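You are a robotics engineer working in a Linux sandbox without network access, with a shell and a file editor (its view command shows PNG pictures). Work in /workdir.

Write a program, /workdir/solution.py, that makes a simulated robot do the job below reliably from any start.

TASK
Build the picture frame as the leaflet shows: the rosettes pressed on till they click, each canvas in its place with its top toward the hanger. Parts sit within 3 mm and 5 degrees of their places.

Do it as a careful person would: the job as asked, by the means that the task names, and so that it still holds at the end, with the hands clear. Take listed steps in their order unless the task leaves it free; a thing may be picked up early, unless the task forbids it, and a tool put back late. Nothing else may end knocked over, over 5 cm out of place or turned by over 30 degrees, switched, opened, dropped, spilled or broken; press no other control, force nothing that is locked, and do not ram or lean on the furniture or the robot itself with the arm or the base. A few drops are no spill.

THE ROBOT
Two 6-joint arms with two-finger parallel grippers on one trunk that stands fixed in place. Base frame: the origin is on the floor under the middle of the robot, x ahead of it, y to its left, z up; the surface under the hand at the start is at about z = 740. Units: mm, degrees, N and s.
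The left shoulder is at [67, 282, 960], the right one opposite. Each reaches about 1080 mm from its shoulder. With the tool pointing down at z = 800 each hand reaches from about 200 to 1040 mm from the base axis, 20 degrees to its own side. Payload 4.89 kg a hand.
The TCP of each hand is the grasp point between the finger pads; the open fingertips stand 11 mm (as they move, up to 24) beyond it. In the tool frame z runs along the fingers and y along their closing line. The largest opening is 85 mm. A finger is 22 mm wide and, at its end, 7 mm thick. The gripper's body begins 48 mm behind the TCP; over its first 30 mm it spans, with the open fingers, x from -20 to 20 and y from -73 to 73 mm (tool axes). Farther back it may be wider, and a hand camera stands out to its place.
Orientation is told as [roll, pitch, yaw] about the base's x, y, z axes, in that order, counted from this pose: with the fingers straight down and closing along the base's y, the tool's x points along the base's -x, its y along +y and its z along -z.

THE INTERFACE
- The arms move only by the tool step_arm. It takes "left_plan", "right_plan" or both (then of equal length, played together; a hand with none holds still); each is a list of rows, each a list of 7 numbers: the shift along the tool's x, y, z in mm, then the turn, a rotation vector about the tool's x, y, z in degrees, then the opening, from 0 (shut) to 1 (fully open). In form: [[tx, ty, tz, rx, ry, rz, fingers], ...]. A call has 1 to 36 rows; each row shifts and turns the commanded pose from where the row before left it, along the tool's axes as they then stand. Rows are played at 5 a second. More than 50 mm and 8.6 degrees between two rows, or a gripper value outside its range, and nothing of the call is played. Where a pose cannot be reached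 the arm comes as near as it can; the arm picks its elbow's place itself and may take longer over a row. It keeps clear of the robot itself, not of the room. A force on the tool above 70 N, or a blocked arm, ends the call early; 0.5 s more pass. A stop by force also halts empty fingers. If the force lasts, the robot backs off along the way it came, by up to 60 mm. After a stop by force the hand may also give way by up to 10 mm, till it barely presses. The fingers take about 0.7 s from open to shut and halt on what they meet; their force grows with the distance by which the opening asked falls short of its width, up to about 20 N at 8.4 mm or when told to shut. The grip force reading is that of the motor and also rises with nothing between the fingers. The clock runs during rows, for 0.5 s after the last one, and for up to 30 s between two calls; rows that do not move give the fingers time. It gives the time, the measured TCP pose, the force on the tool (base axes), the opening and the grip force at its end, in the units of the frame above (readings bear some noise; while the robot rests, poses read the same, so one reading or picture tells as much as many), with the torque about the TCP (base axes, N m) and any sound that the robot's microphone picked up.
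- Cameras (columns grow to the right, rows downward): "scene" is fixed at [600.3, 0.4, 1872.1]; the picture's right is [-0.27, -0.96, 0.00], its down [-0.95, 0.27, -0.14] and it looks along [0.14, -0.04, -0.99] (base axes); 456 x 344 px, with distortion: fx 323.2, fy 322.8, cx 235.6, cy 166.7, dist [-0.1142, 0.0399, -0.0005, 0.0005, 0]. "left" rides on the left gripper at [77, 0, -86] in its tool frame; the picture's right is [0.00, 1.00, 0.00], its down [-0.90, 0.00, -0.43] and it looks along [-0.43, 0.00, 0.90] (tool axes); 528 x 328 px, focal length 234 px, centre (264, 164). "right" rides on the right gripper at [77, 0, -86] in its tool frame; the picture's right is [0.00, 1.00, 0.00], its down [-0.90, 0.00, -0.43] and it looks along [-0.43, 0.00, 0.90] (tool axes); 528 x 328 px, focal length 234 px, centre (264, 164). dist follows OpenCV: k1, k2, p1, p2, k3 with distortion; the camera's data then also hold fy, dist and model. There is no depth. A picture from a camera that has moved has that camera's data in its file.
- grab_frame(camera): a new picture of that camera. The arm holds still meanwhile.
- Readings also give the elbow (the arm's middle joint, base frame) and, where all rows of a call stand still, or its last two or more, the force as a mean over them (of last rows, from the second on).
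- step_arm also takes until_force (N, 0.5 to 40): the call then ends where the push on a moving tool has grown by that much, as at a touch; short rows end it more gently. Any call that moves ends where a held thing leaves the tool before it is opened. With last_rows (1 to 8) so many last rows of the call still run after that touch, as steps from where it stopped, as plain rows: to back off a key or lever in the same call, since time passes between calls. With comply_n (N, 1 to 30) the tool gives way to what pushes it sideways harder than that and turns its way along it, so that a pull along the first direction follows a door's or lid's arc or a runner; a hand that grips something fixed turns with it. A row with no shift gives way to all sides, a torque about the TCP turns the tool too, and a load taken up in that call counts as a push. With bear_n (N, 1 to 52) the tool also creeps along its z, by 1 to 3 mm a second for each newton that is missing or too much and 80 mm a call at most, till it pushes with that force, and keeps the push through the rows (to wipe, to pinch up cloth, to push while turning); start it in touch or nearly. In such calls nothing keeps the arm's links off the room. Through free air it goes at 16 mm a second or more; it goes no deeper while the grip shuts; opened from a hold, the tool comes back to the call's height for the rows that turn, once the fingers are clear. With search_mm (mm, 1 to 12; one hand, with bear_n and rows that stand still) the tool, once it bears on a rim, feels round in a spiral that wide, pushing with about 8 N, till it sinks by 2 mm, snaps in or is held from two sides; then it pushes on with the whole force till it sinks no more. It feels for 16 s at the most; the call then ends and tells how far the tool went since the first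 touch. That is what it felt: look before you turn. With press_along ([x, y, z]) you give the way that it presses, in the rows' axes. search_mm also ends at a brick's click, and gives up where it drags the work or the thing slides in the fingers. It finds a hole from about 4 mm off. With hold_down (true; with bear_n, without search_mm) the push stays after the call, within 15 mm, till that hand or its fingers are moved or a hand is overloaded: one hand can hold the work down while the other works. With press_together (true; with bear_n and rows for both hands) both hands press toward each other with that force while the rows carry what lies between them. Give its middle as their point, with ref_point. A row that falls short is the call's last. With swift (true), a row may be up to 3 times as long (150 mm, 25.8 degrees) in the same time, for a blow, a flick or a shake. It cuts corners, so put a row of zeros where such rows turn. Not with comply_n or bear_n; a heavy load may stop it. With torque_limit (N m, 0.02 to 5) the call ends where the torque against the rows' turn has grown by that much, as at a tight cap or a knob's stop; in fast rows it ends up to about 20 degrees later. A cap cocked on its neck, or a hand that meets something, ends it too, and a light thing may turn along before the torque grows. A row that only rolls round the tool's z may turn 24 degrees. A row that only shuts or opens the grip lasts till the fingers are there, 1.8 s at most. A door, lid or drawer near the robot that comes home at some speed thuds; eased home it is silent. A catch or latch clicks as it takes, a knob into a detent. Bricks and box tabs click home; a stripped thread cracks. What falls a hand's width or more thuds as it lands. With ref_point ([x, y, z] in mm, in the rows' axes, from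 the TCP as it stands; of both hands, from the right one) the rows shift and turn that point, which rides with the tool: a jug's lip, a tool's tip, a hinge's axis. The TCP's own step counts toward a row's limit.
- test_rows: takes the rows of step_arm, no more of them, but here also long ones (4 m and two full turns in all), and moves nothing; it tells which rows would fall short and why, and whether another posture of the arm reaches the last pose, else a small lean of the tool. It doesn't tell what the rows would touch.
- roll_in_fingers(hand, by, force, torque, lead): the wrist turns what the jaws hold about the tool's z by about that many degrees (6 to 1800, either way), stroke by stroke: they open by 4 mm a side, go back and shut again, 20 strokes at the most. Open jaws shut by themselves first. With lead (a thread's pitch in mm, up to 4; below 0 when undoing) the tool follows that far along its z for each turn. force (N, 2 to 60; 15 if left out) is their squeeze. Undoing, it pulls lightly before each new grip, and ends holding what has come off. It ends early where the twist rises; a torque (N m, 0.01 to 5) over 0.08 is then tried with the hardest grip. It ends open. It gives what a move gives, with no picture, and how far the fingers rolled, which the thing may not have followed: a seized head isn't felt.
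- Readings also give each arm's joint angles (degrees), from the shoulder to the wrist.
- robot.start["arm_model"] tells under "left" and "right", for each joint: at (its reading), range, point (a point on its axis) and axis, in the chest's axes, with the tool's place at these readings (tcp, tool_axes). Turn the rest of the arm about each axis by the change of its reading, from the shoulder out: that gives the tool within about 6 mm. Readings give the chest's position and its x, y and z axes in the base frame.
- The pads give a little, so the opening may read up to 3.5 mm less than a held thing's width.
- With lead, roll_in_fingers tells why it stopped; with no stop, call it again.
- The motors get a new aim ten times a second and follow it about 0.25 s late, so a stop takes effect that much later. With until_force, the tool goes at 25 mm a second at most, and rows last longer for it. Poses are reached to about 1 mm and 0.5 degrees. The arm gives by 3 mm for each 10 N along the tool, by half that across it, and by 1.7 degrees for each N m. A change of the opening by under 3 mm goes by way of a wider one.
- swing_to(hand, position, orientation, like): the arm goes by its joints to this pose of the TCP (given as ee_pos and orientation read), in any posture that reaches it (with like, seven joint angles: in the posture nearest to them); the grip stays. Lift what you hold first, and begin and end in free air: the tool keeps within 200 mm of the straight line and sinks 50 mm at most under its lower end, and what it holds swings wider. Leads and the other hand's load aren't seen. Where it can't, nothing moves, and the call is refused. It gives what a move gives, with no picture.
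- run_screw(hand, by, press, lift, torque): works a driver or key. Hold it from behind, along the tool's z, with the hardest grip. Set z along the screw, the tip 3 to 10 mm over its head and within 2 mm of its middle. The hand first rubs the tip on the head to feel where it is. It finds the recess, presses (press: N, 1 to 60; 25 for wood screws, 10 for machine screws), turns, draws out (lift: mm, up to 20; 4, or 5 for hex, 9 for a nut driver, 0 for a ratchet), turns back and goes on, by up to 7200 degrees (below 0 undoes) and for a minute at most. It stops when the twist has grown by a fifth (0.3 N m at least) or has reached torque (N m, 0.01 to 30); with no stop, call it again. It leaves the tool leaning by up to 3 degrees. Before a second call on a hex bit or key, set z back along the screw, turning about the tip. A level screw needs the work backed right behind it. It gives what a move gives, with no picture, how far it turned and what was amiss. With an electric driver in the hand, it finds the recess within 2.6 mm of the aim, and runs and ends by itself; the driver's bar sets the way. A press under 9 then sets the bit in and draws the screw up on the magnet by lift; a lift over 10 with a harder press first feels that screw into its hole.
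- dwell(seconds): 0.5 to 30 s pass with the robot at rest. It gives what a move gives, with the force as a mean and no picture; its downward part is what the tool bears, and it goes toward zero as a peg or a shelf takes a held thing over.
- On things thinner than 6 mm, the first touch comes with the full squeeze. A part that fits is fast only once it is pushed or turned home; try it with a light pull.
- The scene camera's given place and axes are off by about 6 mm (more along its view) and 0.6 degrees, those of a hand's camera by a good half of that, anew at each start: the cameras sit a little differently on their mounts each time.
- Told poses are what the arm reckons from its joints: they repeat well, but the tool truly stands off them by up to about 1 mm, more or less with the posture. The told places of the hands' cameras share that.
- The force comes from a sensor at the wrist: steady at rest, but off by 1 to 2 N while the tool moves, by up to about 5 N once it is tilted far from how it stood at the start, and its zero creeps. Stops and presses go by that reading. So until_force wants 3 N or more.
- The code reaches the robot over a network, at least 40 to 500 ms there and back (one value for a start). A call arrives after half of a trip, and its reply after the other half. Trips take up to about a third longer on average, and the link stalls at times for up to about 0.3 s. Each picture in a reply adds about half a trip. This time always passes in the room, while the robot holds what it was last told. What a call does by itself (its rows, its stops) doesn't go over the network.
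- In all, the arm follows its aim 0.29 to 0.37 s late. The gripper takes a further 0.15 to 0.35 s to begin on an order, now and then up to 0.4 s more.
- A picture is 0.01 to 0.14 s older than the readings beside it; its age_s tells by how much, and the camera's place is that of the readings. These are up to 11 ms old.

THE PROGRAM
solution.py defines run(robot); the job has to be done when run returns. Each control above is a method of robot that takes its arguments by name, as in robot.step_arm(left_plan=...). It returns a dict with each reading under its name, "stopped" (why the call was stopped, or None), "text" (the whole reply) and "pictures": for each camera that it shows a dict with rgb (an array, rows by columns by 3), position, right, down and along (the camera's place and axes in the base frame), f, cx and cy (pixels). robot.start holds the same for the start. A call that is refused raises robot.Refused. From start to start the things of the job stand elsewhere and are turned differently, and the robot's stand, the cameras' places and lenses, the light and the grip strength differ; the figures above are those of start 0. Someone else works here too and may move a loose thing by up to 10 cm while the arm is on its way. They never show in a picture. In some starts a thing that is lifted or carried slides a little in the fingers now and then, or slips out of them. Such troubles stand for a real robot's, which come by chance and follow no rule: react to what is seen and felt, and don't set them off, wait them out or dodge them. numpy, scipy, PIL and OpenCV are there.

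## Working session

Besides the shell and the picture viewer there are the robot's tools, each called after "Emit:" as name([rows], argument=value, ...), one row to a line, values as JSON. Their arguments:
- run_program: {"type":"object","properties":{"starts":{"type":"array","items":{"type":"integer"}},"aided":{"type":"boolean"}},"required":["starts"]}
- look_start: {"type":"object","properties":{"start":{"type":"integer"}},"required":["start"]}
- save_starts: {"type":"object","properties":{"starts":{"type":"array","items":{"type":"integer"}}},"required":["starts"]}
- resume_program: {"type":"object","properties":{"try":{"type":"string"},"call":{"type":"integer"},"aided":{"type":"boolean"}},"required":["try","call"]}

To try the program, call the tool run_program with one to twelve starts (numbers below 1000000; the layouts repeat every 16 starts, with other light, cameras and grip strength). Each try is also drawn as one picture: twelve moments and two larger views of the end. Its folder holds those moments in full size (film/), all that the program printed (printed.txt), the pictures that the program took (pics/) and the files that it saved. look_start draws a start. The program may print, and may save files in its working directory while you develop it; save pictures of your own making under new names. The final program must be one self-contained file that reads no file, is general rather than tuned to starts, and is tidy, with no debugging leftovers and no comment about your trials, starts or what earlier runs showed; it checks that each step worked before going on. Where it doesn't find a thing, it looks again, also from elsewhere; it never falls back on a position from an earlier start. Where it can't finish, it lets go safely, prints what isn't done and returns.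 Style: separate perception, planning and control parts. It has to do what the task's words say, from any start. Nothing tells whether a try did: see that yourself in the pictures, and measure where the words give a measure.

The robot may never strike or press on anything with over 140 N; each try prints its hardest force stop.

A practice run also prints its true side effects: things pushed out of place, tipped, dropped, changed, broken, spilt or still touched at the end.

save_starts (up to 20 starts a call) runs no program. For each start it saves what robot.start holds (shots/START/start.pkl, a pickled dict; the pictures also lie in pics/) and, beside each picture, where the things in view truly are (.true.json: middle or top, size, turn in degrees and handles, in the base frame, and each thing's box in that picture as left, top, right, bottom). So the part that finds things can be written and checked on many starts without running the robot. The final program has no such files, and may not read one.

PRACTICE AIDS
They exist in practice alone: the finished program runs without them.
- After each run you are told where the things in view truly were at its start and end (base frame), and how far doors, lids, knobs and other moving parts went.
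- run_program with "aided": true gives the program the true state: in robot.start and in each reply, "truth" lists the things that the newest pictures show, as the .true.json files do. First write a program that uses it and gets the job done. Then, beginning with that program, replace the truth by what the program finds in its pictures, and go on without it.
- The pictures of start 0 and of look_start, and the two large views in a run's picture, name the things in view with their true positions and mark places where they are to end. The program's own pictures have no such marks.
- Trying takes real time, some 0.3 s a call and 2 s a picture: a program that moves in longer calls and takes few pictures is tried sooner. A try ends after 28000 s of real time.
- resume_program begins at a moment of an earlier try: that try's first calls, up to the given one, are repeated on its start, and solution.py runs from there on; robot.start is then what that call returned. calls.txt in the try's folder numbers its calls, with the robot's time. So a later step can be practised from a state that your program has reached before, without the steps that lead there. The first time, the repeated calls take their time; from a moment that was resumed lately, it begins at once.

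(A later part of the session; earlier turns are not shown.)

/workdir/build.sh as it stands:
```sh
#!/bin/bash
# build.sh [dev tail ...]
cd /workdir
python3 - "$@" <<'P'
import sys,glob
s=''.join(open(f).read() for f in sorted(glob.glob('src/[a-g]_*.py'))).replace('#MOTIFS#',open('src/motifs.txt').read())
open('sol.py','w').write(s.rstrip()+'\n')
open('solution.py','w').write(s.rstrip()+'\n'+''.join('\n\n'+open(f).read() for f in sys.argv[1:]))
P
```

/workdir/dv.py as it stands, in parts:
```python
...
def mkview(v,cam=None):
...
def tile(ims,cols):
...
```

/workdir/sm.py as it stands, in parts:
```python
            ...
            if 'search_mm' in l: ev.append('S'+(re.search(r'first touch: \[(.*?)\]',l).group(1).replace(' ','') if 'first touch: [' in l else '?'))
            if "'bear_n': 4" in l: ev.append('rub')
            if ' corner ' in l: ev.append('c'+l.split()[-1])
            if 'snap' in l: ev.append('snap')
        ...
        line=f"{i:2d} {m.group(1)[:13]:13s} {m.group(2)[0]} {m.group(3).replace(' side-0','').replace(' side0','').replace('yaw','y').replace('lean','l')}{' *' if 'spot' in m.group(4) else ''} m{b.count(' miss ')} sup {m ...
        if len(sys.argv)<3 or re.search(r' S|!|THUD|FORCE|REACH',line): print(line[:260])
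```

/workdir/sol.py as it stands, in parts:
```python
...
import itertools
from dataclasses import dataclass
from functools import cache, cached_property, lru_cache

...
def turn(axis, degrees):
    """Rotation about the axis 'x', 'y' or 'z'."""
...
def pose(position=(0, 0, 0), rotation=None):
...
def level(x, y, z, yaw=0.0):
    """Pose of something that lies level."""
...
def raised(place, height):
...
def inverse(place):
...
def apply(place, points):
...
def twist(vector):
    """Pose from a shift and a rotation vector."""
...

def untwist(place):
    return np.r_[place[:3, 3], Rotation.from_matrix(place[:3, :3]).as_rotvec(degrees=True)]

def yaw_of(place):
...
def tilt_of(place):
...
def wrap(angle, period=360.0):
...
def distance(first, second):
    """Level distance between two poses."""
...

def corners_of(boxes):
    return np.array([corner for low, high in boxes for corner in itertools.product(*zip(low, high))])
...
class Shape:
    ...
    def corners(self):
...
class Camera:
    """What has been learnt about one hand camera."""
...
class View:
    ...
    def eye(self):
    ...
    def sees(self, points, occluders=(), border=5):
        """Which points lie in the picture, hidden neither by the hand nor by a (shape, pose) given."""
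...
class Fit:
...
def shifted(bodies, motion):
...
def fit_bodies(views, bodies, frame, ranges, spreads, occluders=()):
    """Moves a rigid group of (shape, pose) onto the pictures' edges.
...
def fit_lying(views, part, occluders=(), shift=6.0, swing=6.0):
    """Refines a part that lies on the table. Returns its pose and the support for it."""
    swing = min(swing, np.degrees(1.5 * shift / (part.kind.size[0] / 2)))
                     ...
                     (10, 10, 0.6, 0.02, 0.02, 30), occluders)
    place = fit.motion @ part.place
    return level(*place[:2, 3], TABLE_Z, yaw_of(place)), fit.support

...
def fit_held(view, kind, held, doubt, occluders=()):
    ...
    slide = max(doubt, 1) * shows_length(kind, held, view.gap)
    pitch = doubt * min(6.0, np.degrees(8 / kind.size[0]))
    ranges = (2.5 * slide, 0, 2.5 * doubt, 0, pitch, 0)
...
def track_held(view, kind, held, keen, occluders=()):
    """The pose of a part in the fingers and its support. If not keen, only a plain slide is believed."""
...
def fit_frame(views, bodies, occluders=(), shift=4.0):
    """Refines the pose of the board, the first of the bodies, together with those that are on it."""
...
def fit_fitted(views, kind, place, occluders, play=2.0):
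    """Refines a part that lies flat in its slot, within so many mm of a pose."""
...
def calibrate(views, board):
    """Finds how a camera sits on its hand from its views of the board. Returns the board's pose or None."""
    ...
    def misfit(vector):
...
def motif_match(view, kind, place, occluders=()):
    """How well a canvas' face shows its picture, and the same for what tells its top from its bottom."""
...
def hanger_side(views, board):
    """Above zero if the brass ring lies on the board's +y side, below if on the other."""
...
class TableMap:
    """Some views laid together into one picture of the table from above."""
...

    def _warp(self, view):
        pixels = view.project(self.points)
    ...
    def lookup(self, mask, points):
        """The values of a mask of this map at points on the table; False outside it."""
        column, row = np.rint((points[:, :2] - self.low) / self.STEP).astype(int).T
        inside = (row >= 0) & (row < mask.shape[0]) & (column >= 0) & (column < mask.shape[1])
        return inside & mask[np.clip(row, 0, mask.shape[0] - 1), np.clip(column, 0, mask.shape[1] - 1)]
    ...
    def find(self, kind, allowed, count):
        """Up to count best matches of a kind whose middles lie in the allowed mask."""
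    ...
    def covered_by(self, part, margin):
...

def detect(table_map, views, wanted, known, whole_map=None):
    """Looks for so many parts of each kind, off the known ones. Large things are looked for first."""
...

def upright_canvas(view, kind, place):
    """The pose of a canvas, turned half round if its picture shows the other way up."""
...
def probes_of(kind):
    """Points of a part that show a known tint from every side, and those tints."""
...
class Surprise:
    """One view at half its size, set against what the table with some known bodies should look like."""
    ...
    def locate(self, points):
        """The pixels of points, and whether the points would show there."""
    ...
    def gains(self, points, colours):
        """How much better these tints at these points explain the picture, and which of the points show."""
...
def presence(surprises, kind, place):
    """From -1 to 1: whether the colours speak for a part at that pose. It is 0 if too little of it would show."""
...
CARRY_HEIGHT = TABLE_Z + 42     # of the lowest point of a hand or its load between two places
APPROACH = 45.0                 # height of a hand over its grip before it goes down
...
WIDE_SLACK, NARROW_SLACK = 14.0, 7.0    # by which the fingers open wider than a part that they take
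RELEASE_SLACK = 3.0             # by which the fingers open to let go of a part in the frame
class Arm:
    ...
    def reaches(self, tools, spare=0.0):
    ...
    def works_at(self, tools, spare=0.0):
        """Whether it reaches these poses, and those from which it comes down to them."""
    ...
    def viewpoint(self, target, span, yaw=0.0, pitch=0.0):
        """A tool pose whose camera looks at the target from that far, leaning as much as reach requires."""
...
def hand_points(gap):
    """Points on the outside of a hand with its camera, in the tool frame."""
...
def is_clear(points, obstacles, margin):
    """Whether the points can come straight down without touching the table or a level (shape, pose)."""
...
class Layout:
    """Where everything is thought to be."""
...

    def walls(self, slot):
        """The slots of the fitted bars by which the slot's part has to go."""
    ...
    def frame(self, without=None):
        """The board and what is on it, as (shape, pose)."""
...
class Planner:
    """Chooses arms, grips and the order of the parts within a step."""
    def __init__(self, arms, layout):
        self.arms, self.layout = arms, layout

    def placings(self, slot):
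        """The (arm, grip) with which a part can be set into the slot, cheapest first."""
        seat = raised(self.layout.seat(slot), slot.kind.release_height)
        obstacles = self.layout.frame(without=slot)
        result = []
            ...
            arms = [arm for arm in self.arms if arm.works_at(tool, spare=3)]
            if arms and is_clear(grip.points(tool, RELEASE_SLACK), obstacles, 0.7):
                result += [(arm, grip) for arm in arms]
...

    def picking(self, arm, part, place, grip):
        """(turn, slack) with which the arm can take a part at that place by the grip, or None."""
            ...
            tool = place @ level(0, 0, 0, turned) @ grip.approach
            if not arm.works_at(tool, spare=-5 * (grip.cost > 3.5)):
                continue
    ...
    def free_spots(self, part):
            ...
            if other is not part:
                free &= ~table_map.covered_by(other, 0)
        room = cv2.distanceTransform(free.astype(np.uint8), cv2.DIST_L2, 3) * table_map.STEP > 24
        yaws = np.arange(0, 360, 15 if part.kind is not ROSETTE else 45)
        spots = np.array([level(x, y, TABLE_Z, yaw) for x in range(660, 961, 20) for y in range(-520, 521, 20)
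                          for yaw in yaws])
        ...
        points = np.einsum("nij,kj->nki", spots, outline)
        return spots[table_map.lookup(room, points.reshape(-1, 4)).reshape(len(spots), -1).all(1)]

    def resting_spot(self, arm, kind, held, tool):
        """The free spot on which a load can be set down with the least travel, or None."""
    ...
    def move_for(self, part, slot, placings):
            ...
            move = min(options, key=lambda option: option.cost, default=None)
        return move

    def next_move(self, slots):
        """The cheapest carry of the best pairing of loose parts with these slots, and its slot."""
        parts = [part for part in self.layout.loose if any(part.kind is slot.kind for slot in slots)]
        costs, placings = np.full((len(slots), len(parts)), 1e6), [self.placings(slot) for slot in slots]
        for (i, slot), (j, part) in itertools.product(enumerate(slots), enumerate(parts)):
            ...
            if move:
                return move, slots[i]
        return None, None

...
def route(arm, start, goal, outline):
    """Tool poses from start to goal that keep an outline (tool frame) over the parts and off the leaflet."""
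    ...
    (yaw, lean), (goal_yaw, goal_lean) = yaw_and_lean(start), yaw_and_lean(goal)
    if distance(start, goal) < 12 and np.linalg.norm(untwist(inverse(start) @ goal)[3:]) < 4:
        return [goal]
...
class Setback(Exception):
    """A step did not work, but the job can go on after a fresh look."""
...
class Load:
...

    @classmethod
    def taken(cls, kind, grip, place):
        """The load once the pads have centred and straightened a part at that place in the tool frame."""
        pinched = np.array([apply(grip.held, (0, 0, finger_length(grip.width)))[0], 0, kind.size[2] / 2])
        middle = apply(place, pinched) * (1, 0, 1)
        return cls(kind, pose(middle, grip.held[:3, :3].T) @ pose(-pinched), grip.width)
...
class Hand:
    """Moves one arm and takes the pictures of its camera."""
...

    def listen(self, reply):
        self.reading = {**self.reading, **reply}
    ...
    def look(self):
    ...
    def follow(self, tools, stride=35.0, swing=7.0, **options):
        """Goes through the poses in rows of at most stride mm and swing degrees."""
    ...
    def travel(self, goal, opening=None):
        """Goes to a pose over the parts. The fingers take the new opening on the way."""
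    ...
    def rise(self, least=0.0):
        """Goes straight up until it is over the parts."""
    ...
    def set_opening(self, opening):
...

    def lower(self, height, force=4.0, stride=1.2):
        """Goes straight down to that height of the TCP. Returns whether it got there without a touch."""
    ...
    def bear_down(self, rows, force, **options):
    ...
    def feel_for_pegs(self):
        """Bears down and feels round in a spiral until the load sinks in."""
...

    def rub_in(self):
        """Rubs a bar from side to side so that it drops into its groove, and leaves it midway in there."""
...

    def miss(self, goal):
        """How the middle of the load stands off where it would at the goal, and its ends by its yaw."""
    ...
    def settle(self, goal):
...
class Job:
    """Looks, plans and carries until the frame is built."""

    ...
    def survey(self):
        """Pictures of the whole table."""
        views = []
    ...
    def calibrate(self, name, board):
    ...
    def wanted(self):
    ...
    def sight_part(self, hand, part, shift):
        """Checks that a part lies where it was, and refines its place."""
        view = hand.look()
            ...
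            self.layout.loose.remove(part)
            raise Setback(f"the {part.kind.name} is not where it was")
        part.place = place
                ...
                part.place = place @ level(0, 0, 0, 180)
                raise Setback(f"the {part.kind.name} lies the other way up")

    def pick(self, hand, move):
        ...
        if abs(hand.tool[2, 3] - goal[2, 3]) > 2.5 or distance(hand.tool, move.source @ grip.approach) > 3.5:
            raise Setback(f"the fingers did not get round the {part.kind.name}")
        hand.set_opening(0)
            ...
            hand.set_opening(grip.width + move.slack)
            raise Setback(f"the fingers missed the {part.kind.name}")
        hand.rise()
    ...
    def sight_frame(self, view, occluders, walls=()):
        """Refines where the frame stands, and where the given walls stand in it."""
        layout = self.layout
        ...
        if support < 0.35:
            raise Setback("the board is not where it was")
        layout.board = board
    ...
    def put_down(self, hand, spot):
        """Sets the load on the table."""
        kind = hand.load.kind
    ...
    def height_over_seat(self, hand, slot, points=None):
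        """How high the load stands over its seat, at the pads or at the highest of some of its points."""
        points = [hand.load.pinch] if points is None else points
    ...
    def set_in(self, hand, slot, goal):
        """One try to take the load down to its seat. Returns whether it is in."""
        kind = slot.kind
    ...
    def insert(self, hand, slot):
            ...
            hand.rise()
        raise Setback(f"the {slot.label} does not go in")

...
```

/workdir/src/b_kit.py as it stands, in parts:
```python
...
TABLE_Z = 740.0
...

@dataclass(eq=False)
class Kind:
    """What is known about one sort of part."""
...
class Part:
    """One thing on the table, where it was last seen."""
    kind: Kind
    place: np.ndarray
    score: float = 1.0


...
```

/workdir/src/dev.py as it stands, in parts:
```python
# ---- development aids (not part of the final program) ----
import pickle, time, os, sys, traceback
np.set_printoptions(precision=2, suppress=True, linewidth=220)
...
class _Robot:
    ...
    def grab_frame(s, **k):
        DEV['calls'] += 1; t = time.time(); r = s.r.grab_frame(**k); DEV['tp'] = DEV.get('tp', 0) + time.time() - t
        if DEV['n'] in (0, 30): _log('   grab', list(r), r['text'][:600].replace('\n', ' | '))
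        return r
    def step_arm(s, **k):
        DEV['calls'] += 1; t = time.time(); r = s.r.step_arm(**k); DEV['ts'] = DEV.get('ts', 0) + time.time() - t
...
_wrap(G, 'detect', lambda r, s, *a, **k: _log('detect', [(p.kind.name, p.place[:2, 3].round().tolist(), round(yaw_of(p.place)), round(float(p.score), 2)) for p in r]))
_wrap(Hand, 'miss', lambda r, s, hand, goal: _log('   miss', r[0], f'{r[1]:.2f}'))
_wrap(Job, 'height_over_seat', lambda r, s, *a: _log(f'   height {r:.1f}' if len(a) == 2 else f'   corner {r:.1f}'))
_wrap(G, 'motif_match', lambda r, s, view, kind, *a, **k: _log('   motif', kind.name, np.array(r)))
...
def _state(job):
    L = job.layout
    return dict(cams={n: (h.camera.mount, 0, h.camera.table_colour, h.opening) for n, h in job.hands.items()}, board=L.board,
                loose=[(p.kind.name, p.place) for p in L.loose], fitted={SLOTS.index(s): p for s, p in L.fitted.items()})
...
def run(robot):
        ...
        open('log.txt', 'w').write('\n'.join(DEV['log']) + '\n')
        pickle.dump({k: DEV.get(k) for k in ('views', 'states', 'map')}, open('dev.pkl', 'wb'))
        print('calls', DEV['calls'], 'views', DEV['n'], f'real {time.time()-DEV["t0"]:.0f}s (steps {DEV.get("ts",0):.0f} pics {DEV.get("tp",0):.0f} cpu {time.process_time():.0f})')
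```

```bash
cd /workdir && python3 - <<'E'
p='src/a_geometry.py'; s=open(p).read()
s=s.replace('''def untwist(place):''','''def twists(vectors):
    """The same for many vectors."""
    result = np.tile(np.eye(4), (len(vectors), 1, 1))
    result[:, :3, 3], result[:, :3, :3] = vectors[:, :3], Rotation.from_rotvec(vectors[:, 3:], degrees=True).as_matrix()
    return result


def untwist(place):''')
s=s.replace('''def corners_of(''','''def angle_between(first, second):
    return float(np.linalg.norm(untwist(inverse(first) @ second)[3:]))


def corners_of(''')
open(p,'w').write(s)

p='src/b_kit.py'; s=open(p).read()
s=s.replace('''    """One thing on the table, where it was last seen."""
    kind: Kind
    place: np.ndarray
    score: float = 1.0
''','''    """One loose thing, where it was last seen."""
    kind: Kind
    place: np.ndarray
    score: float = 1.0

    @property
    def is_stray(self):
        """Whether it does not simply lie on the table."""
        return self.place[2, 3] > TABLE_Z + 1 or tilt_of(self.place) > 1
''')
open(p,'w').write(s)

p='src/c_perception.py'; s=open(p).read()
s=s.replace('''    """Refines a part that lies on the table. Returns its pose and the support for it."""''','''    """Refines a loose part in the plane that it lies in. Returns its pose and the support for it."""''')
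s=s.replace('''    place = fit.motion @ part.place
    return level(*place[:2, 3], TABLE_Z, yaw_of(place)), fit.support''','''    moved = inverse(part.place) @ fit.motion @ part.place
    return part.place @ level(*moved[:2, 3], 0, yaw_of(moved)), fit.support''')
s=s.replace("    pitch = doubt * min(6.0, np.degrees(8 / kind.size[0]))","    pitch = 0 if kind is ROSETTE else doubt * min(6.0, np.degrees(8 / kind.size[0]))")
a=s.index("def detect("); b=s.index("def upright_canvas(")
s=s[:a]+'''def detect(table_map, views, wanted, allowed, least_support=0.0):
    """Looks for so many parts of each kind in the allowed mask of a map. Large things are looked for first."""
    found = []
    for kind in sorted(wanted, key=lambda kind: -kind.size[0] * kind.size[1]):
        candidates = []
        for part in table_map.find(kind, allowed, wanted[kind] + 2):
            near = sorted(views, key=lambda view: -view.sees(apply(part.place, kind.shape.corners)).sum()
                          + distance(view.eye, part.place) / 1000)[:2]
            place, support = fit_lying(near, part, shift=8)
            if kind.motif:
                place = upright_canvas(near[0], kind, place)
            if support >= least_support:
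                candidates.append(Part(kind, place, (2 * part.score + support) / 3))
        for part in sorted(candidates, key=lambda part: -part.score)[:wanted[kind]]:
            if part.score > 0.5:
                found.append(part)
                allowed = allowed & ~table_map.covered_by(part, 3)
    return found


'''+s[b:]
s=s.replace('''        """The values of a mask of this map at points on the table; False outside it."""
        column, row = np.rint((points[:, :2] - self.low) / self.STEP).astype(int).T
''','''        """The values of a mask of this map at points on the table; False outside it."""
        column, row = np.moveaxis(np.rint((points[..., :2] - self.low) / self.STEP).astype(int), -1, 0)
''')
s+='''

def colour_scores(surprises, kind, places):
    """For many poses, how much a part in each of them would explain of the pictures."""
    probes, colours = probes_of(kind)
    scores = []
    for batch in np.array_split(places, len(places) // 1000 + 1):
        points = np.einsum("nij,kj->nki", batch[:, :3, :3], probes) + batch[:, None, :3, 3]
        sunk = np.maximum(TABLE_Z - points[..., 2].min(1), 0)
        scores.append(np.mean([surprise.gains(points, colours)[0].mean(1) for surprise in surprises], 0) - 0.02 * sunk)
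    return np.concatenate(scores)


def likely_poses(surprises, kind, middles, count):
    """The level poses, with their middles at some of the given points, for which the colours speak most."""
    odd, shown = 0, 0
    for surprise in surprises:
        index, visible = surprise.locate(middles)
        odd, shown = odd + surprise.misfit[index] * visible, shown + visible
    oddness = odd / np.maximum(shown, 2)
    middles = middles[np.argsort(-oddness)[:min(3000, max(1, (oddness > 0.3).sum()))]]
    yaws = np.arange(0, kind.symmetry, 45 if kind is ROSETTE else np.clip(np.degrees(24 / kind.size[0]), 5, 18))
    places = twists(np.array([(x, y, z - kind.size[2] / 2, 0, 0, yaw) for x, y, z in middles for yaw in yaws]))
    scores = colour_scores(surprises, kind, places)
    for _ in range(count):
        best = places[scores.argmax()]
        yield best
        scores[(abs(apply(inverse(best), places[:, :3, 3])[:, :2]) < np.array(kind.size[:2]) / 2 + 5).all(1)] = -1


def climb(surprises, kind, place):
    """Moves a pose to where the colours speak most for it, by trying ever closer clouds of poses round it."""
    random = np.random.default_rng(0)
    swing = 0 if kind is ROSETTE else np.clip(np.degrees(20 / kind.size[0]), 5, 12)
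    spread = np.array([max(4, kind.size[0] / 20), 4, 5, swing if kind.motif else 0, swing, swing])
    for _ in range(12):
        steps = random.normal(size=(400, 6)) * spread
        best = steps[np.argsort(-colour_scores(surprises, kind, place @ twists(steps)))[:40]]
        place, spread = place @ twist(best.mean(0)), 1.2 * best.std(0)
    return place


def fit_stray(views, kind, place, occluders):
    """Refines a part in all directions. Returns its pose and the support for it."""
    middle = pose((0, 0, kind.size[2] / 2))
    swing, roll = (np.degrees(4 / size) for size in kind.size[:2])
    for ranges in ((5, 2.5, 3, 0, 0, ROSETTE.symmetry / 2 if kind is ROSETTE else 0), (0, 1, 1.5, roll, swing, swing),
                   (2, 1, 1, 0, 0, 0)):
        fit = fit_bodies(views, [(kind.shape, place)], place @ middle, ranges, (3, 3, 3, 3, 3, 5), occluders)
        place = fit.motion @ place
    return place, fit.support


def find_stray(views, kind, bodies, middles):
    """Looks for a part that the known bodies do not account for, with its middle near one of some points."""
    surprises = [Surprise(view, bodies) for view in views]
    place = max((climb(surprises, kind, place) for place in likely_poses(surprises, kind, middles, 3)),
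                key=lambda place: colour_scores(surprises, kind, place[None])[0])
    if presence(surprises, kind, place) < 0.05:
        return None
    middle = pose((0, 0, kind.size[2] / 2))
    fits = []
    for roll in (0, 90, -90, 180) if kind.landmarks else (0,):
        rolled, support = fit_stray(views, kind, place @ middle @ pose(rotation=turn("x", roll)) @ inverse(middle), bodies)
        fits.append(Part(kind, rolled, support + 0.1 * (roll == 0)))
    part = max(fits, key=lambda part: part.score)
    if abs(apply(part.place, kind.shape.corners[::2])[:, 2] - TABLE_Z).max() < 3 + 2 * (kind is ROSETTE):
        part.place = level(*part.place[:2, 3], TABLE_Z, yaw_of(part.place))
    return part if part.score > 0.35 else None
'''
open(p,'w').write(s)

p='src/d_planning.py'; s=open(p).read()
s=s.replace('''    def walls(self, slot):''','''    def open_slots(self):
        """The empty slots of the first step that is not done."""
        steps = ([slot for slot in step if slot not in self.fitted] for step in STEPS)
        return next((slots for slots in steps if slots), [])

    def missing(self):
        """How many parts of each kind are known neither in the frame nor on the table."""
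        needed = Counter(slot.kind for slot in SLOTS if slot not in self.fitted)
        return needed - Counter(part.kind for part in self.loose)

    def walls(self, slot):''')
s=s.replace('''        self.arms, self.layout = arms, layout
''','''        self.arms, self.layout = arms, layout
        self.shunned = []   # tool poses under which something has gone wrong

    def shuns(self, tool):
        return any(distance(tool, other) < 8 and angle_between(tool, other) < 5 for other in self.shunned)
''')
s=s.replace("            if arms and is_clear(grip.points(tool, RELEASE_SLACK), obstacles, 0.7):","            if arms and not self.shuns(tool) and is_clear(grip.points(tool, RELEASE_SLACK), obstacles, 0.7):")
s=s.replace("            if not arm.works_at(tool, spare=-5 * (grip.cost > 3.5)):","            if not arm.works_at(tool, spare=-5 * (grip.cost > 3.5)) or self.shuns(tool):")
s=s.replace('''                free &= ~table_map.covered_by(other, 0)
''','''                free &= ~table_map.covered_by(other, 0)
        for tool in self.shunned:
            free &= np.linalg.norm(table_map.points[..., :2] - tool[:2, 3], axis=2) > 15
''')
s=s.replace("        return spots[table_map.lookup(room, points.reshape(-1, 4)).reshape(len(spots), -1).all(1)]","        return spots[table_map.lookup(room, points).all(1)]")
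s=s.replace('''        """The cheapest carry of the best pairing of loose parts with these slots, and its slot."""
        parts = [part for part in self.layout.loose if any(part.kind is slot.kind for slot in slots)]
''','''        """The cheapest carry of the best pairing of loose parts with these slots, or None. Strays go first."""
        parts = [part for part in self.layout.loose if any(part.kind is slot.kind for slot in slots)]
        parts = [part for part in parts if part.is_stray] or parts
''').replace('''                return move, slots[i]
        return None, None''','''                return move
        return None''')
s=s.replace("if distance(start, goal) < 12 and np.linalg.norm(untwist(inverse(start) @ goal)[3:]) < 4:","if distance(start, goal) < 12 and angle_between(start, goal) < 4:")
open(p,'w').write(s)

p='src/a_geometry.py'; s=open(p).read()
s=s.replace("from dataclasses import dataclass\n","from collections import Counter\nfrom dataclasses import dataclass, replace\n")
open(p,'w').write(s)

p='src/e_control.py'; s=open(p).read()
s=s.replace('''@dataclass
class Load:''','''class FrameLost(Setback):
    """The frame does not show where it was thought to be."""


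@dataclass
class Load:''')
a=s.index("    def rub_in(self):"); b=s.index("    def miss(self")
s=s[:a]+'''    def rub_round(self, radius):
        """Bears down lightly and takes the load once round a small circle, so that it can drop into its place."""
        angle = np.linspace(0, 2 * np.pi, 14)
        places = np.pad(radius * np.c_[np.cos(angle), np.sin(angle)], ((2, 2), (0, 1)))
        self.bear_down(np.pad(np.diff(places, axis=0) @ self.tool[:3, :3], ((0, 0), (0, 3))), 3.5)
        self.follow([raised(self.tool, 1.2)])

'''+s[b:]
s=s.replace('''    def lower(self, height''','''    def let_go(self, slack):
        self.set_opening(self.load.width + slack)
        self.load = None
        self.rise(30)

    def lower(self, height''')
open(p,'w').write(s)
E
cat > src/f_job.py <<'E'
# ======================================================================================
# The job
# ======================================================================================

SURVEY_TARGETS = ((790, 430), (790, 130), (980, 130), (980, 430))
CALIBRATION_VIEWS = ((220, 0, 0), (160, 50, 0), (160, 95, 0), (160, 135, 0), (160, 0, -30), (160, -45, 0),
                     (160, -90, -25), (160, -135, 0))     # span, yaw and pitch
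SEARCH_VIEWS = ((320, 0), (240, 100), (240, -100))          # span and yaw
RUB_RADII = (1.6, 1.0, 2.2, 1.3)
NUDGES = ((0, 0), (0, 0), (0.7, 0.7), (-0.7, -0.7))
LEAST_SUPPORT = 0.42
PATIENCE = 16       # so many carries or searches in a row may fail to add a part to the frame


class Eyes:
    """Takes the hands round for pictures and keeps the layout up to date."""

    def __init__(self, hands):
        self.hands = hands
        self.layout = None

    def views_from(self, hand, viewpoints):
        views = []
        for tool in viewpoints:
            if tool is not None:
                hand.travel(tool, MAX_OPENING)
                views.append(hand.look())
        return views

    def views_round(self, hand, place, spans_and_yaws):
        target = np.r_[place[:2, 3], TABLE_Z]
        return self.views_from(hand, [hand.arm.viewpoint(target, span, yaw * hand.arm.side)
                                      for span, yaw in spans_and_yaws])

    def survey(self):
        """Pictures of the whole table."""
        views = []
        for name in ("left", "right"):
            hand = self.hands.use(name)
            targets = [np.array([x, y * hand.arm.side, TABLE_Z]) for x, y in SURVEY_TARGETS]
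            views += self.views_from(hand, [hand.arm.viewpoint(target, 345) for target in targets])
        return views

    def find_board(self, views):
        """Finds the board and its hanger, and learns from it how the cameras sit. Returns its pose."""
        table_map = TableMap(views)
        found = detect(table_map, views, {BOARD: 1}, table_map.top)
        if not found:
            raise Setback("the board is not to be seen")
        board, close_views = found[0].place, []
        for name in ("right", "left"):
            hand = self.hands.use(name)
            target = board[:3, 3] + (-30, 50 * hand.arm.side, 0)
            own_views = self.views_from(hand, [hand.arm.viewpoint(target, span, yaw * hand.arm.side, pitch)
                                               for span, yaw, pitch in CALIBRATION_VIEWS])
            board = calibrate(own_views, board)
            if board is None:
                raise Setback(f"the {name} camera's views of the board do not agree")
            close_views += own_views
        hanger = hanger_side(close_views, board)
        if abs(hanger) < 0.1:
            raise Setback("the hanger is not to be seen")
        return board @ level(0, 0, 0, 0 if hanger > 0 else 180)

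    def get_ready(self):
        views = self.survey()
        self.layout = Layout(self.find_board(views), TableMap(views))
        self.look_for_parts(views, self.layout.table_map)

    # ---- loose parts -------------------------------------------------------------------

    def look_for_parts(self, views, table_map, least_support=0.0):
        """Forgets the parts that have gone from their places, and looks for the missing ones on the table."""
        layout = self.layout
        if layout.loose:
            surprises = [Surprise(view, layout.frame()) for view in views]
            layout.loose = [part for part in layout.loose if presence(surprises, part.kind, part.place) > -0.1]
        allowed = table_map.seen & layout.table_map.lookup(layout.table_map.top, table_map.points)
        for part in [Part(BOARD, layout.board), *layout.loose]:
            allowed &= ~table_map.covered_by(part, 3)
        layout.loose += detect(table_map, views, layout.missing(), allowed, least_support)

    def look_for_strays(self, views, place):
        """Looks for missing parts that have come to lie in their slots or anywhere else near a place."""
        layout = self.layout
        steps = np.arange(-200, 201, 5)
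        middles = np.array(list(itertools.product(steps, steps, (7, 15, 23, 31)))) + np.r_[place[:2, 3], TABLE_Z]
        middles = middles[layout.table_map.lookup(layout.table_map.top, middles)]
        for slot in layout.open_slots():
            if layout.missing()[slot.kind] and slot.kind is not ROSETTE:
                self.sees_in_place(views, slot)
        for kind in {slot.kind for slot in layout.open_slots()} & set(layout.missing()):
            stray = find_stray(views, kind, layout.bodies(), middles)
            if stray:
                layout.loose.append(stray)

    def look_near(self, hand, place):
        """Looks afresh round a place, and from more sides as long as something is missing."""
        views = []
        for span_and_yaw in SEARCH_VIEWS:
            views += self.views_round(hand, place, [span_and_yaw])
            if views:
                self.look_for_parts(views, TableMap.around(views, place), 0.55)
                if not self.layout.missing():
                    return
        if views:
            self.look_for_strays(views, place)

    def look_everywhere(self):
        views = self.survey()
        self.look_for_parts(views, TableMap(views))
        if self.layout.missing():
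            self.look_near(self.hands.active, self.layout.board)

    def sight_part(self, hand, part, shift):
        """Checks that a part lies where it was, and refines its place."""
        view, others = hand.look(), self.layout.near(part.place, without=part)
        place, support = fit_lying([view], part, others, shift)
        if support < LEAST_SUPPORT or presence([Surprise(view, others)], part.kind, place) < 0:
            self.layout.loose.remove(part)
            raise Setback(f"the {part.kind.name} is not where it was")
        part.place = place
        if part.kind.motif and motif_match(view, part.kind, place)[1] < -0.2:
            part.place = place @ level(0, 0, 0, 180)
            raise Setback(f"the {part.kind.name} lies the other way up")

    def sight_load(self, hand, keen=True, occluders=()):
        """Looks how the load sits in the fingers. Returns the view."""
        hand.check_load()
        load, view = hand.load, hand.look()
        held, support = track_held(view, load.kind, load.held, keen, occluders)
        if support > 0.35:
            load.held = held
        return view

    # ---- the frame ---------------------------------------------------------------------

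    def fit_board(self, views, board, occluders=(), shift=4.0):
        """The board's pose near a guess, and its support. Canvases have too much play to count."""
        bodies = shifted(self.layout.frame(), board @ inverse(self.layout.board))
        return fit_frame(views, [body for body in bodies if body[0].picture is None],
                         [*occluders, *(body for body in bodies if body[0].picture is not None)], shift)

    def sight_frame(self, views, occluders=(), walls=()):
        """Refines where the frame stands, and where the given walls stand in it."""
        layout = self.layout
        board, support = self.fit_board(views, layout.board, occluders)
        if support < 0.55:
            wide_board, wide_support = self.fit_board(views, layout.board, occluders, 12)
            if wide_support > max(0.55, support + 0.15):
                board, support = wide_board, wide_support
        if support < 0.35:
            raise FrameLost("the board is not where it was")
        layout.board = board
        for wall in walls:
            place, support = fit_fitted(views, wall.kind, board @ layout.fitted[wall],
                                        [*occluders, *layout.frame(without=wall)], play=0.25)
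            if support > 0.5:
                layout.fitted[wall] = inverse(board) @ place

    def find_frame(self, hand):
        """Looks for the frame, as far as it is built, round the place where it was."""
        layout = self.layout
        views = self.views_round(hand, layout.board, ((345, 0), (345, 70)))
        table_map = TableMap.around(views, layout.board)
        kind = replace(BOARD, mounted=tuple((slot.kind.shape, place) for slot, place in layout.fitted.items()))
        guesses = [layout.board]
        for part in table_map.find(kind, table_map.seen, 1):
            swing = wrap(yaw_of(part.place) - yaw_of(layout.board), 180)
            guesses.append(level(*part.place[:3, 3], yaw_of(layout.board) + swing))
        board, support = max((self.fit_board(views, guess, shift=10) for guess in guesses), key=lambda fit: fit[1])
        if support < LEAST_SUPPORT:
            raise FrameLost("the board is not to be seen")
        layout.board = board

    def sees_in_place(self, views, slot):
        """Whether the slot's part shows in it, the right way up. If so, it is noted as fitted."""
        layout, kind = self.layout, slot.kind
        others = layout.frame(without=slot)
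        place, support = fit_fitted(views, kind, layout.seat(slot), others)
        seen = (support > LEAST_SUPPORT and distance(place, layout.board @ slot.seat) < 2.8
                and presence([Surprise(view, others) for view in views], kind, place) > 0
                and (not kind.motif or sum(motif_match(view, kind, place)[1] for view in views) > 0))
        if seen:
            layout.fitted[slot] = inverse(layout.board) @ place
        return seen

    def check_slots(self, views, slots):
        """Takes a part off the list of the fitted if it does not show in its slot. A rosette's click is proof enough."""
        for slot in slots:
            if not self.sees_in_place(views, slot) and slot.kind is not ROSETTE:
                del self.layout.fitted[slot]
                raise Setback(f"the {slot.label} does not show in its place")

    def inspect(self, hand):
        """A last look at the finished picture."""
        views = self.views_round(hand, self.layout.board, ((210, 0), (210, 100)))
        self.sight_frame(views)
        self.check_slots(views, STEPS[-1])


class Job:
    """Plans and carries until the frame is built."""

    def __init__(self, robot):
        self.hands = Hands(robot)
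        self.eyes = Eyes(self.hands)
        self.planner = None
        self.done = False

    @property
    def layout(self):
        return self.eyes.layout

    # ---- one carry ---------------------------------------------------------------------

    def pick(self, hand, move):
        part, grip = move.part, move.grip
        hand.travel(raised(move.source @ grip.approach, APPROACH), grip.width + move.slack)
        self.eyes.sight_part(hand, part, 6)
        goal = move.source @ grip.approach
        hand.follow([raised(goal, 28)], stride=10)
        hand.follow([goal], stride=5, until_force=8)
        self.eyes.sight_part(hand, part, 3)
        if abs(hand.tool[2, 3] - goal[2, 3]) > 2.5 or distance(hand.tool, move.source @ grip.approach) > 3.5:
            raise Setback(f"the fingers did not get round the {part.kind.name}")
        hand.set_opening(0)
        hand.load = Load.taken(part.kind, grip, inverse(hand.tool) @ move.source)
        self.layout.loose.remove(part)
        if not hand.is_holding:
            hand.let_go(move.slack)
            raise Setback(f"the fingers missed the {part.kind.name}")
        hand.rise(15)
        hand.check_load()

    def put_down(self, hand, spot):
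        """Sets the load on the table."""
        hand.travel(raised(spot, CARRY_HEIGHT - TABLE_Z) @ inverse(hand.load.held))
        self.eyes.sight_load(hand)
        goal = spot @ inverse(hand.load.held)
        if not hand.follow([raised(goal, 25), raised(goal, 4)], stride=5, until_force=6):
            hand.lower(goal[2, 3] - 2)
        hand.check_load()
        if hand.tool[2, 3] > goal[2, 3] + 9:
            raise Setback(f"something is in the way of the {hand.load.kind.name}")
        self.layout.loose.append(Part(hand.load.kind, spot))
        hand.let_go(NARROW_SLACK)

    def height_over_seat(self, hand, slot, points=None):
        """How high the load stands over its seat, at the pads or at the highest of some of its points."""
        points = [hand.load.pinch] if points is None else points
        height = apply(inverse(self.layout.seat(slot)) @ hand.tool @ hand.load.held, points)[:, 2].max()
        return height - slot.kind.release_height

    def rub_in(self, hand, slot, bottom):
        """Rubs a divider or a canvas that has caught on an edge until it goes down."""
        height = self.height_over_seat(hand, slot)
        for radius in RUB_RADII:
            if height < (2.3 if slot.kind.motif else 1.0) or not hand.is_holding:
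                return
            hand.rub_round(radius)
            hand.lower(bottom)
            before, height = height, self.height_over_seat(hand, slot)
            if before - 0.7 < height < 2.3:
                return

    def set_in(self, hand, slot, goal):
        """One try to take the load down to its seat. Returns whether it is in."""
        kind = slot.kind
        entry, bottom = raised(goal, kind.entry_height + 3.5), goal[2, 3] + (kind.release_height or -2.5)
        hand.clicked = False
        if hand.follow([entry], stride=5, until_force=8):
            return False
        hand.settle(entry)
        hand.lower(bottom)
        if kind not in (LONG_RAIL, SHORT_RAIL, ROSETTE):
            self.rub_in(hand, slot, bottom)
        elif self.height_over_seat(hand, slot) > 3 and hand.is_holding and not hand.clicked:
            hand.feel_for_pegs()
        if kind is ROSETTE:
            if not hand.clicked and hand.is_holding and self.height_over_seat(hand, slot) < 6:
                hand.lower(goal[2, 3] - 10, 25, stride=1)
            return hand.clicked
        self.eyes.sight_load(hand, False, self.layout.frame())
        return (self.height_over_seat(hand, slot) < 2.3
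                and self.height_over_seat(hand, slot, kind.shape.corners[::2]) < 4.5)

    def insert(self, hand, slot):
        """Takes the load to its slot and sets it in, with a fresh look after each miss."""
        layout, load = self.layout, hand.load
        seat = layout.seat(slot)
        hand.travel(raised(seat, CARRY_HEIGHT - seat[2, 3]) @ inverse(load.held))
        for nudge in NUDGES:
            view = self.eyes.sight_load(hand)
            self.eyes.sight_frame([view], [(slot.kind.shape, view.tool @ load.held)], layout.walls(slot))
            goal = layout.seat(slot) @ pose((*nudge, 0)) @ inverse(load.held)
            if not self.planner.has_room(hand.arm, raised(goal, slot.kind.release_height), load.width):
                raise Setback(f"the {slot.kind.name} sits badly in the fingers")
            if self.set_in(hand, slot, goal):
                return
            hand.rise()
        raise Setback(f"the {slot.label} does not go in")

    def carry(self, move):
        hand, slot = self.hands.use(move.arm.name), move.slot
        self.pick(hand, move)
        if slot is None:
            self.put_down(hand, move.target)
            return
        self.insert(hand, slot)
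        hand.let_go(RELEASE_SLACK if slot.kind.motif else NARROW_SLACK)
        self.layout.fitted[slot] = inverse(self.layout.board) @ self.layout.seat(slot)
        view = hand.look()
        self.eyes.sight_frame([view])
        self.eyes.check_slots([view], [slot])

    # ---- the whole ---------------------------------------------------------------------

    def empty(self, hand):
        """Lifts a hand clear and puts its load, if any, back on the table."""
        if not hand.is_holding:
            hand.load = None
        hand.rise()
        if hand.load:
            spot = self.planner.resting_spot(hand.arm, hand.load.kind, hand.load.held, hand.tool)
            if spot is None:
                raise Setback(f"there is no room for the {hand.load.kind.name}")
            self.put_down(hand, spot)

    def recover(self, setback):
        """Empties the hand and looks afresh at the place where things went wrong."""
        hand = self.hands.active
        place = hand.tool
        self.empty(hand)
        if self.planner:
            self.planner.shunned.append(place)
            if isinstance(setback, FrameLost):
                self.eyes.find_frame(hand)
            self.eyes.look_near(hand, place)

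    def advance(self):
        """Does the next thing that has to be done."""
        if self.planner is None:
            self.eyes.get_ready()
            self.planner = Planner([hand.arm for hand in self.hands], self.layout)
        slots = self.layout.open_slots()
        if not slots:
            self.eyes.inspect(self.hands.active)
            self.done = True
            return
        if any(self.layout.missing()[slot.kind] for slot in slots):
            self.eyes.look_everywhere()
            slots = self.layout.open_slots()
        move = self.planner.next_move(slots)
        if move:
            self.carry(move)
        elif self.planner.shunned:
            self.planner.shunned.clear()
        elif slots:
            print("no way to fetch the", slots[0].label)
            self.layout.loose = [part for part in self.layout.loose if part.kind is not slots[0].kind]

    def build(self):
        setback, most_fitted, fruitless = None, 0, 0
        while not self.done and fruitless < PATIENCE:
            try:
                if setback:
                    self.recover(setback)
                setback = None
                self.advance()
            except Setback as trouble:
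                print(trouble)
                setback = trouble
            fitted = len(self.layout.fitted) if self.layout else 0
            most_fitted, fruitless = max(most_fitted, fitted), 0 if fitted > most_fitted else fruitless + 1

    def finish(self):
        """Lets go of whatever is held, takes the hands clear and says what is not done."""
        hand = self.hands.active
        try:
            self.empty(hand)
        except Setback as trouble:
            print(trouble)
            if hand.load:
                hand.lower(TABLE_Z, stride=3)
                hand.let_go(NARROW_SLACK)
        self.hands.park()
        left = [slot.label for slot in SLOTS if not self.layout or slot not in self.layout.fitted]
        print("not done: " + ", ".join(left) if left else "the frame is built")


def run(robot):
    job = Job(robot)
    try:
        job.build()
    except robot.Refused as refusal:
        print("the robot refused a move:", refusal)
    finally:
        job.finish()
E
python3 - <<'E'
p='/workdir/src/e_control.py'; s=open(p).read()
s=s.replace('''    def listen(self, reply):''','''    def check_load(self):
        if not self.is_holding:
            raise Setback(f"the {self.load.kind.name} has left the fingers")

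    def listen(self, reply):''')
s=s.rstrip()+'''


class Hands:
    """Both hands. One of them works while the other waits out of its way."""

    def __init__(self, robot):
        self.left, self.right = Hand(robot, "left"), Hand(robot, "right")
        self.active = self.left

    def __iter__(self):
        return iter((self.left, self.right))

    def use(self, name):
        for hand in self:
            if hand.name != name and distance(hand.tool, hand.arm.rest) > 20:
                self.active = hand
                hand.travel(hand.arm.rest, MAX_OPENING)
        self.active = getattr(self, name)
        return self.active

    def park(self):
        for hand in self:
            hand.rise()
            hand.opening = MAX_OPENING
            hand.follow(route(hand.arm, hand.tool, hand.arm.rest, hand.outline))


'''
open(p,'w').write(s)
p='/workdir/src/d_planning.py'; s=open(p).read()
s=s.replace('''    def picking(self, arm''','''    def has_room(self, arm, tool, width):
        """Whether a hand that holds something so wide can go down to that pose at the frame."""
        points = apply(raised(tool, 1.5), hand_points(width))
        return arm.reaches(tool, spare=-5) and is_clear(points, self.layout.frame(), 0.0)

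    def picking(self, arm''')
open(p,'w').write(s)
p='/workdir/src/c_perception.py'; s=open(p).read()
s=s.replace('''    def _warp(self, view):''','''    @classmethod
    def around(cls, views, place):
        return cls(views, place[:2, 3] - 300, place[:2, 3] + 300)

    def _warp(self, view):''')
open(p,'w').write(s)
p='/workdir/src/dev.py'; s=open(p).read()
s=s.replace("lambda r, s, *a: _log(f'   height {r:.1f}' if len(a) == 2 else f'   corner {r:.1f}')","lambda r, s, *a: _log(f'   height {r:.1f}' if len(a) == 3 else f'   corner {r:.1f}')")
s=s.replace("for n, h in job.hands.items()}","for n, h in ((h.name, h) for h in job.hands)}")
s=s.replace("_wrap(Hand, 'miss'","""_wrap(G, 'hanger_side', lambda r, s, *a: _log(f'hanger {r:.2f}'))
_wrap(G, 'presence', lambda r, s, S, kind, place: _log(f'   presence {kind.name} {r:.2f}') if r < 0.15 and r != 0 else None)
_wrap(G, 'climb', lambda r, s, S, kind, place: _log('   climb', untwist(place), '->', untwist(r), colour_scores(S, kind, r[None])))
_wrap(G, 'fit_stray', lambda r, s, views, kind, place, occ: _log('   stray fit', untwist(r[0]), f'{r[1]:.2f}'))
def _stray(r, s, views, kind, bodies, middles):
    DEV.setdefault('strays', []).append(dict(views=[v.n for v in views], kind=kind.name, occ=[(_SHAPES[id(a)], p) for a, p in bodies], middles=middles.astype('f4')))
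    _log('STRAY', kind.name, [v.n for v in views], None if r is None else (r.place[:3, 3], round(yaw_of(r.place)), 'tilt', round(tilt_of(r.place)), round(float(r.score), 2)))
    if r: _note(views, 'stray', kind, r.place, r.place, r.score, bodies)
_wrap(G, 'find_stray', _stray)
_wrap(Hand, 'miss'""")
s=s.replace("('views', 'states', 'map')","('views', 'states', 'map', 'strays')")
s=s.replace("        if DEV['n'] in (0, 30): _log('   grab', list(r), r['text'][:600].replace('\\n', ' | '))\n","")
s=s.replace("cpu {time.process_time():.0f})')","cpu {time.process_time():.0f} mem {resource.getrusage(0).ru_maxrss//1024})')").replace("import pickle, time","import resource, pickle, time")
open(p,'w').write(s)
p='/workdir/sm.py'; s=open(p).read()
s=s.replace('''"'bear_n': 4" in l''','''"'bear_n': 3.5" in l''').replace("if ' corner ' in l: ev.append('c'+l.split()[-1])","if ' corner ' in l and float(l.split()[-1])>2: ev.append('c'+l.split()[-1])\n            if 'STRAY' in l or 'INJECT' in l: ev.append('<'+re.sub(r'array|[()\\[\\] ]+',' ',l.split('] ',1)[1])+'>')")
s=s.replace("r' S|!|THUD|FORCE|REACH'","r' S|!|THUD|FORCE|REACH|rub'").replace("line[:260]","line[:330]")
open(p,'w').write(s)
E
./build.sh src/dev.py; python3 -m pyflakes sol.py 2>&1 | head; cat > tmp/mem.py <<'E'
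import sys,glob
sys.path.insert(0,'/workdir')
from dv import *
for d in sorted(glob.glob('/workdir/runs/012_*/dev.pkl'))[::2]:
    D=pickle.load(open(d,'rb')); V=D['views'][:24]; st=D['states'][min(D['states'])]
    cams={n:Camera(CAMERA_MOUNT) for n in ('left','right')}
    W=[mkview(v,cams[v['hand']]) for v in V]; views=W[:8]
    tm=TableMap(views); b=detect(tm,views,{BOARD:1},tm.top)[0]
    for n in cams: cams[n].mount=st['cams'][n][0]
    e=Eyes(None); e.layout=Layout(st['board'],TableMap(views)); e.look_for_parts(views,e.layout.table_map)
    err=[min(distance(p.place,q) for n,q in st['loose'] if n==p.kind.name) for p in e.layout.loose]
    print(d[14:26],round(b.score,2),'hanger',round(hanger_side(W[8:],st['board']),2),len(err),round(max(err),1),np.sort([round(float(p.score),2) for p in e.layout.loose])[:5])
E
python3 tmp/mem.py
```

```text
python3.13: No module named pyflakes
012_start17/ 0.82 hanger 0.69 17 0.9 [0.74 0.78 0.78 0.8  0.82]
012_start20/ 0.79 hanger 0.94 17 0.6 [0.73 0.76 0.78 0.81 0.81]
012_start22/ 0.84 hanger 0.88 17 0.6 [0.73 0.77 0.77 0.82 0.82]
012_start31/ 0.82 hanger 1.08 17 1.3 [0.64 0.74 0.76 0.78 0.8 ]
```

```bash
cd /workdir && wc -l src/*.py && grep -n "^class \|^def " src/e_control.py src/f_job.py && grep -c "find_stray" sol.py && ./build.sh src/dev.py && python3 -c "import solution; print('ok')" && ls runs | tail -3 && cp -r src bak/src_013
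```

```text
   183 src/a_geometry.py
   196 src/b_kit.py
   719 src/c_perception.py
   392 src/d_planning.py
    83 src/dev.py
   190 src/e_control.py
    23 src/exp.py
   399 src/f_job.py
  2185 total
src/e_control.py:5:class Setback(Exception):
src/e_control.py:9:class FrameLost(Setback):
src/e_control.py:14:class Load:
src/e_control.py:33:class Hand:
src/e_control.py:166:class Hands:
src/f_job.py:15:class Eyes:
src/f_job.py:202:class Job:
src/f_job.py:392:def run(robot):
2
ok
012_start25
012_start26
012_start31
```

```bash
cd /workdir && wc -l src/* && cat build.sh
```

```text
   183 src/a_geometry.py
   196 src/b_kit.py
   719 src/c_perception.py
   392 src/d_planning.py
    83 src/dev.py
   190 src/e_control.py
    23 src/exp.py
   399 src/f_job.py
    56 src/motifs.txt
  2241 total
#!/bin/bash
# build.sh [dev tail ...]
cd /workdir
python3 - "$@" <<'P'
import sys,glob
s=''.join(open(f).read() for f in sorted(glob.glob('src/[a-g]_*.py'))).replace('#MOTIFS#',open('src/motifs.txt').read())
open('sol.py','w').write(s.rstrip()+'\n')
open('solution.py','w').write(s.rstrip()+'\n'+''.join('\n\n'+open(f).read() for f in sys.argv[1:]))
P
```

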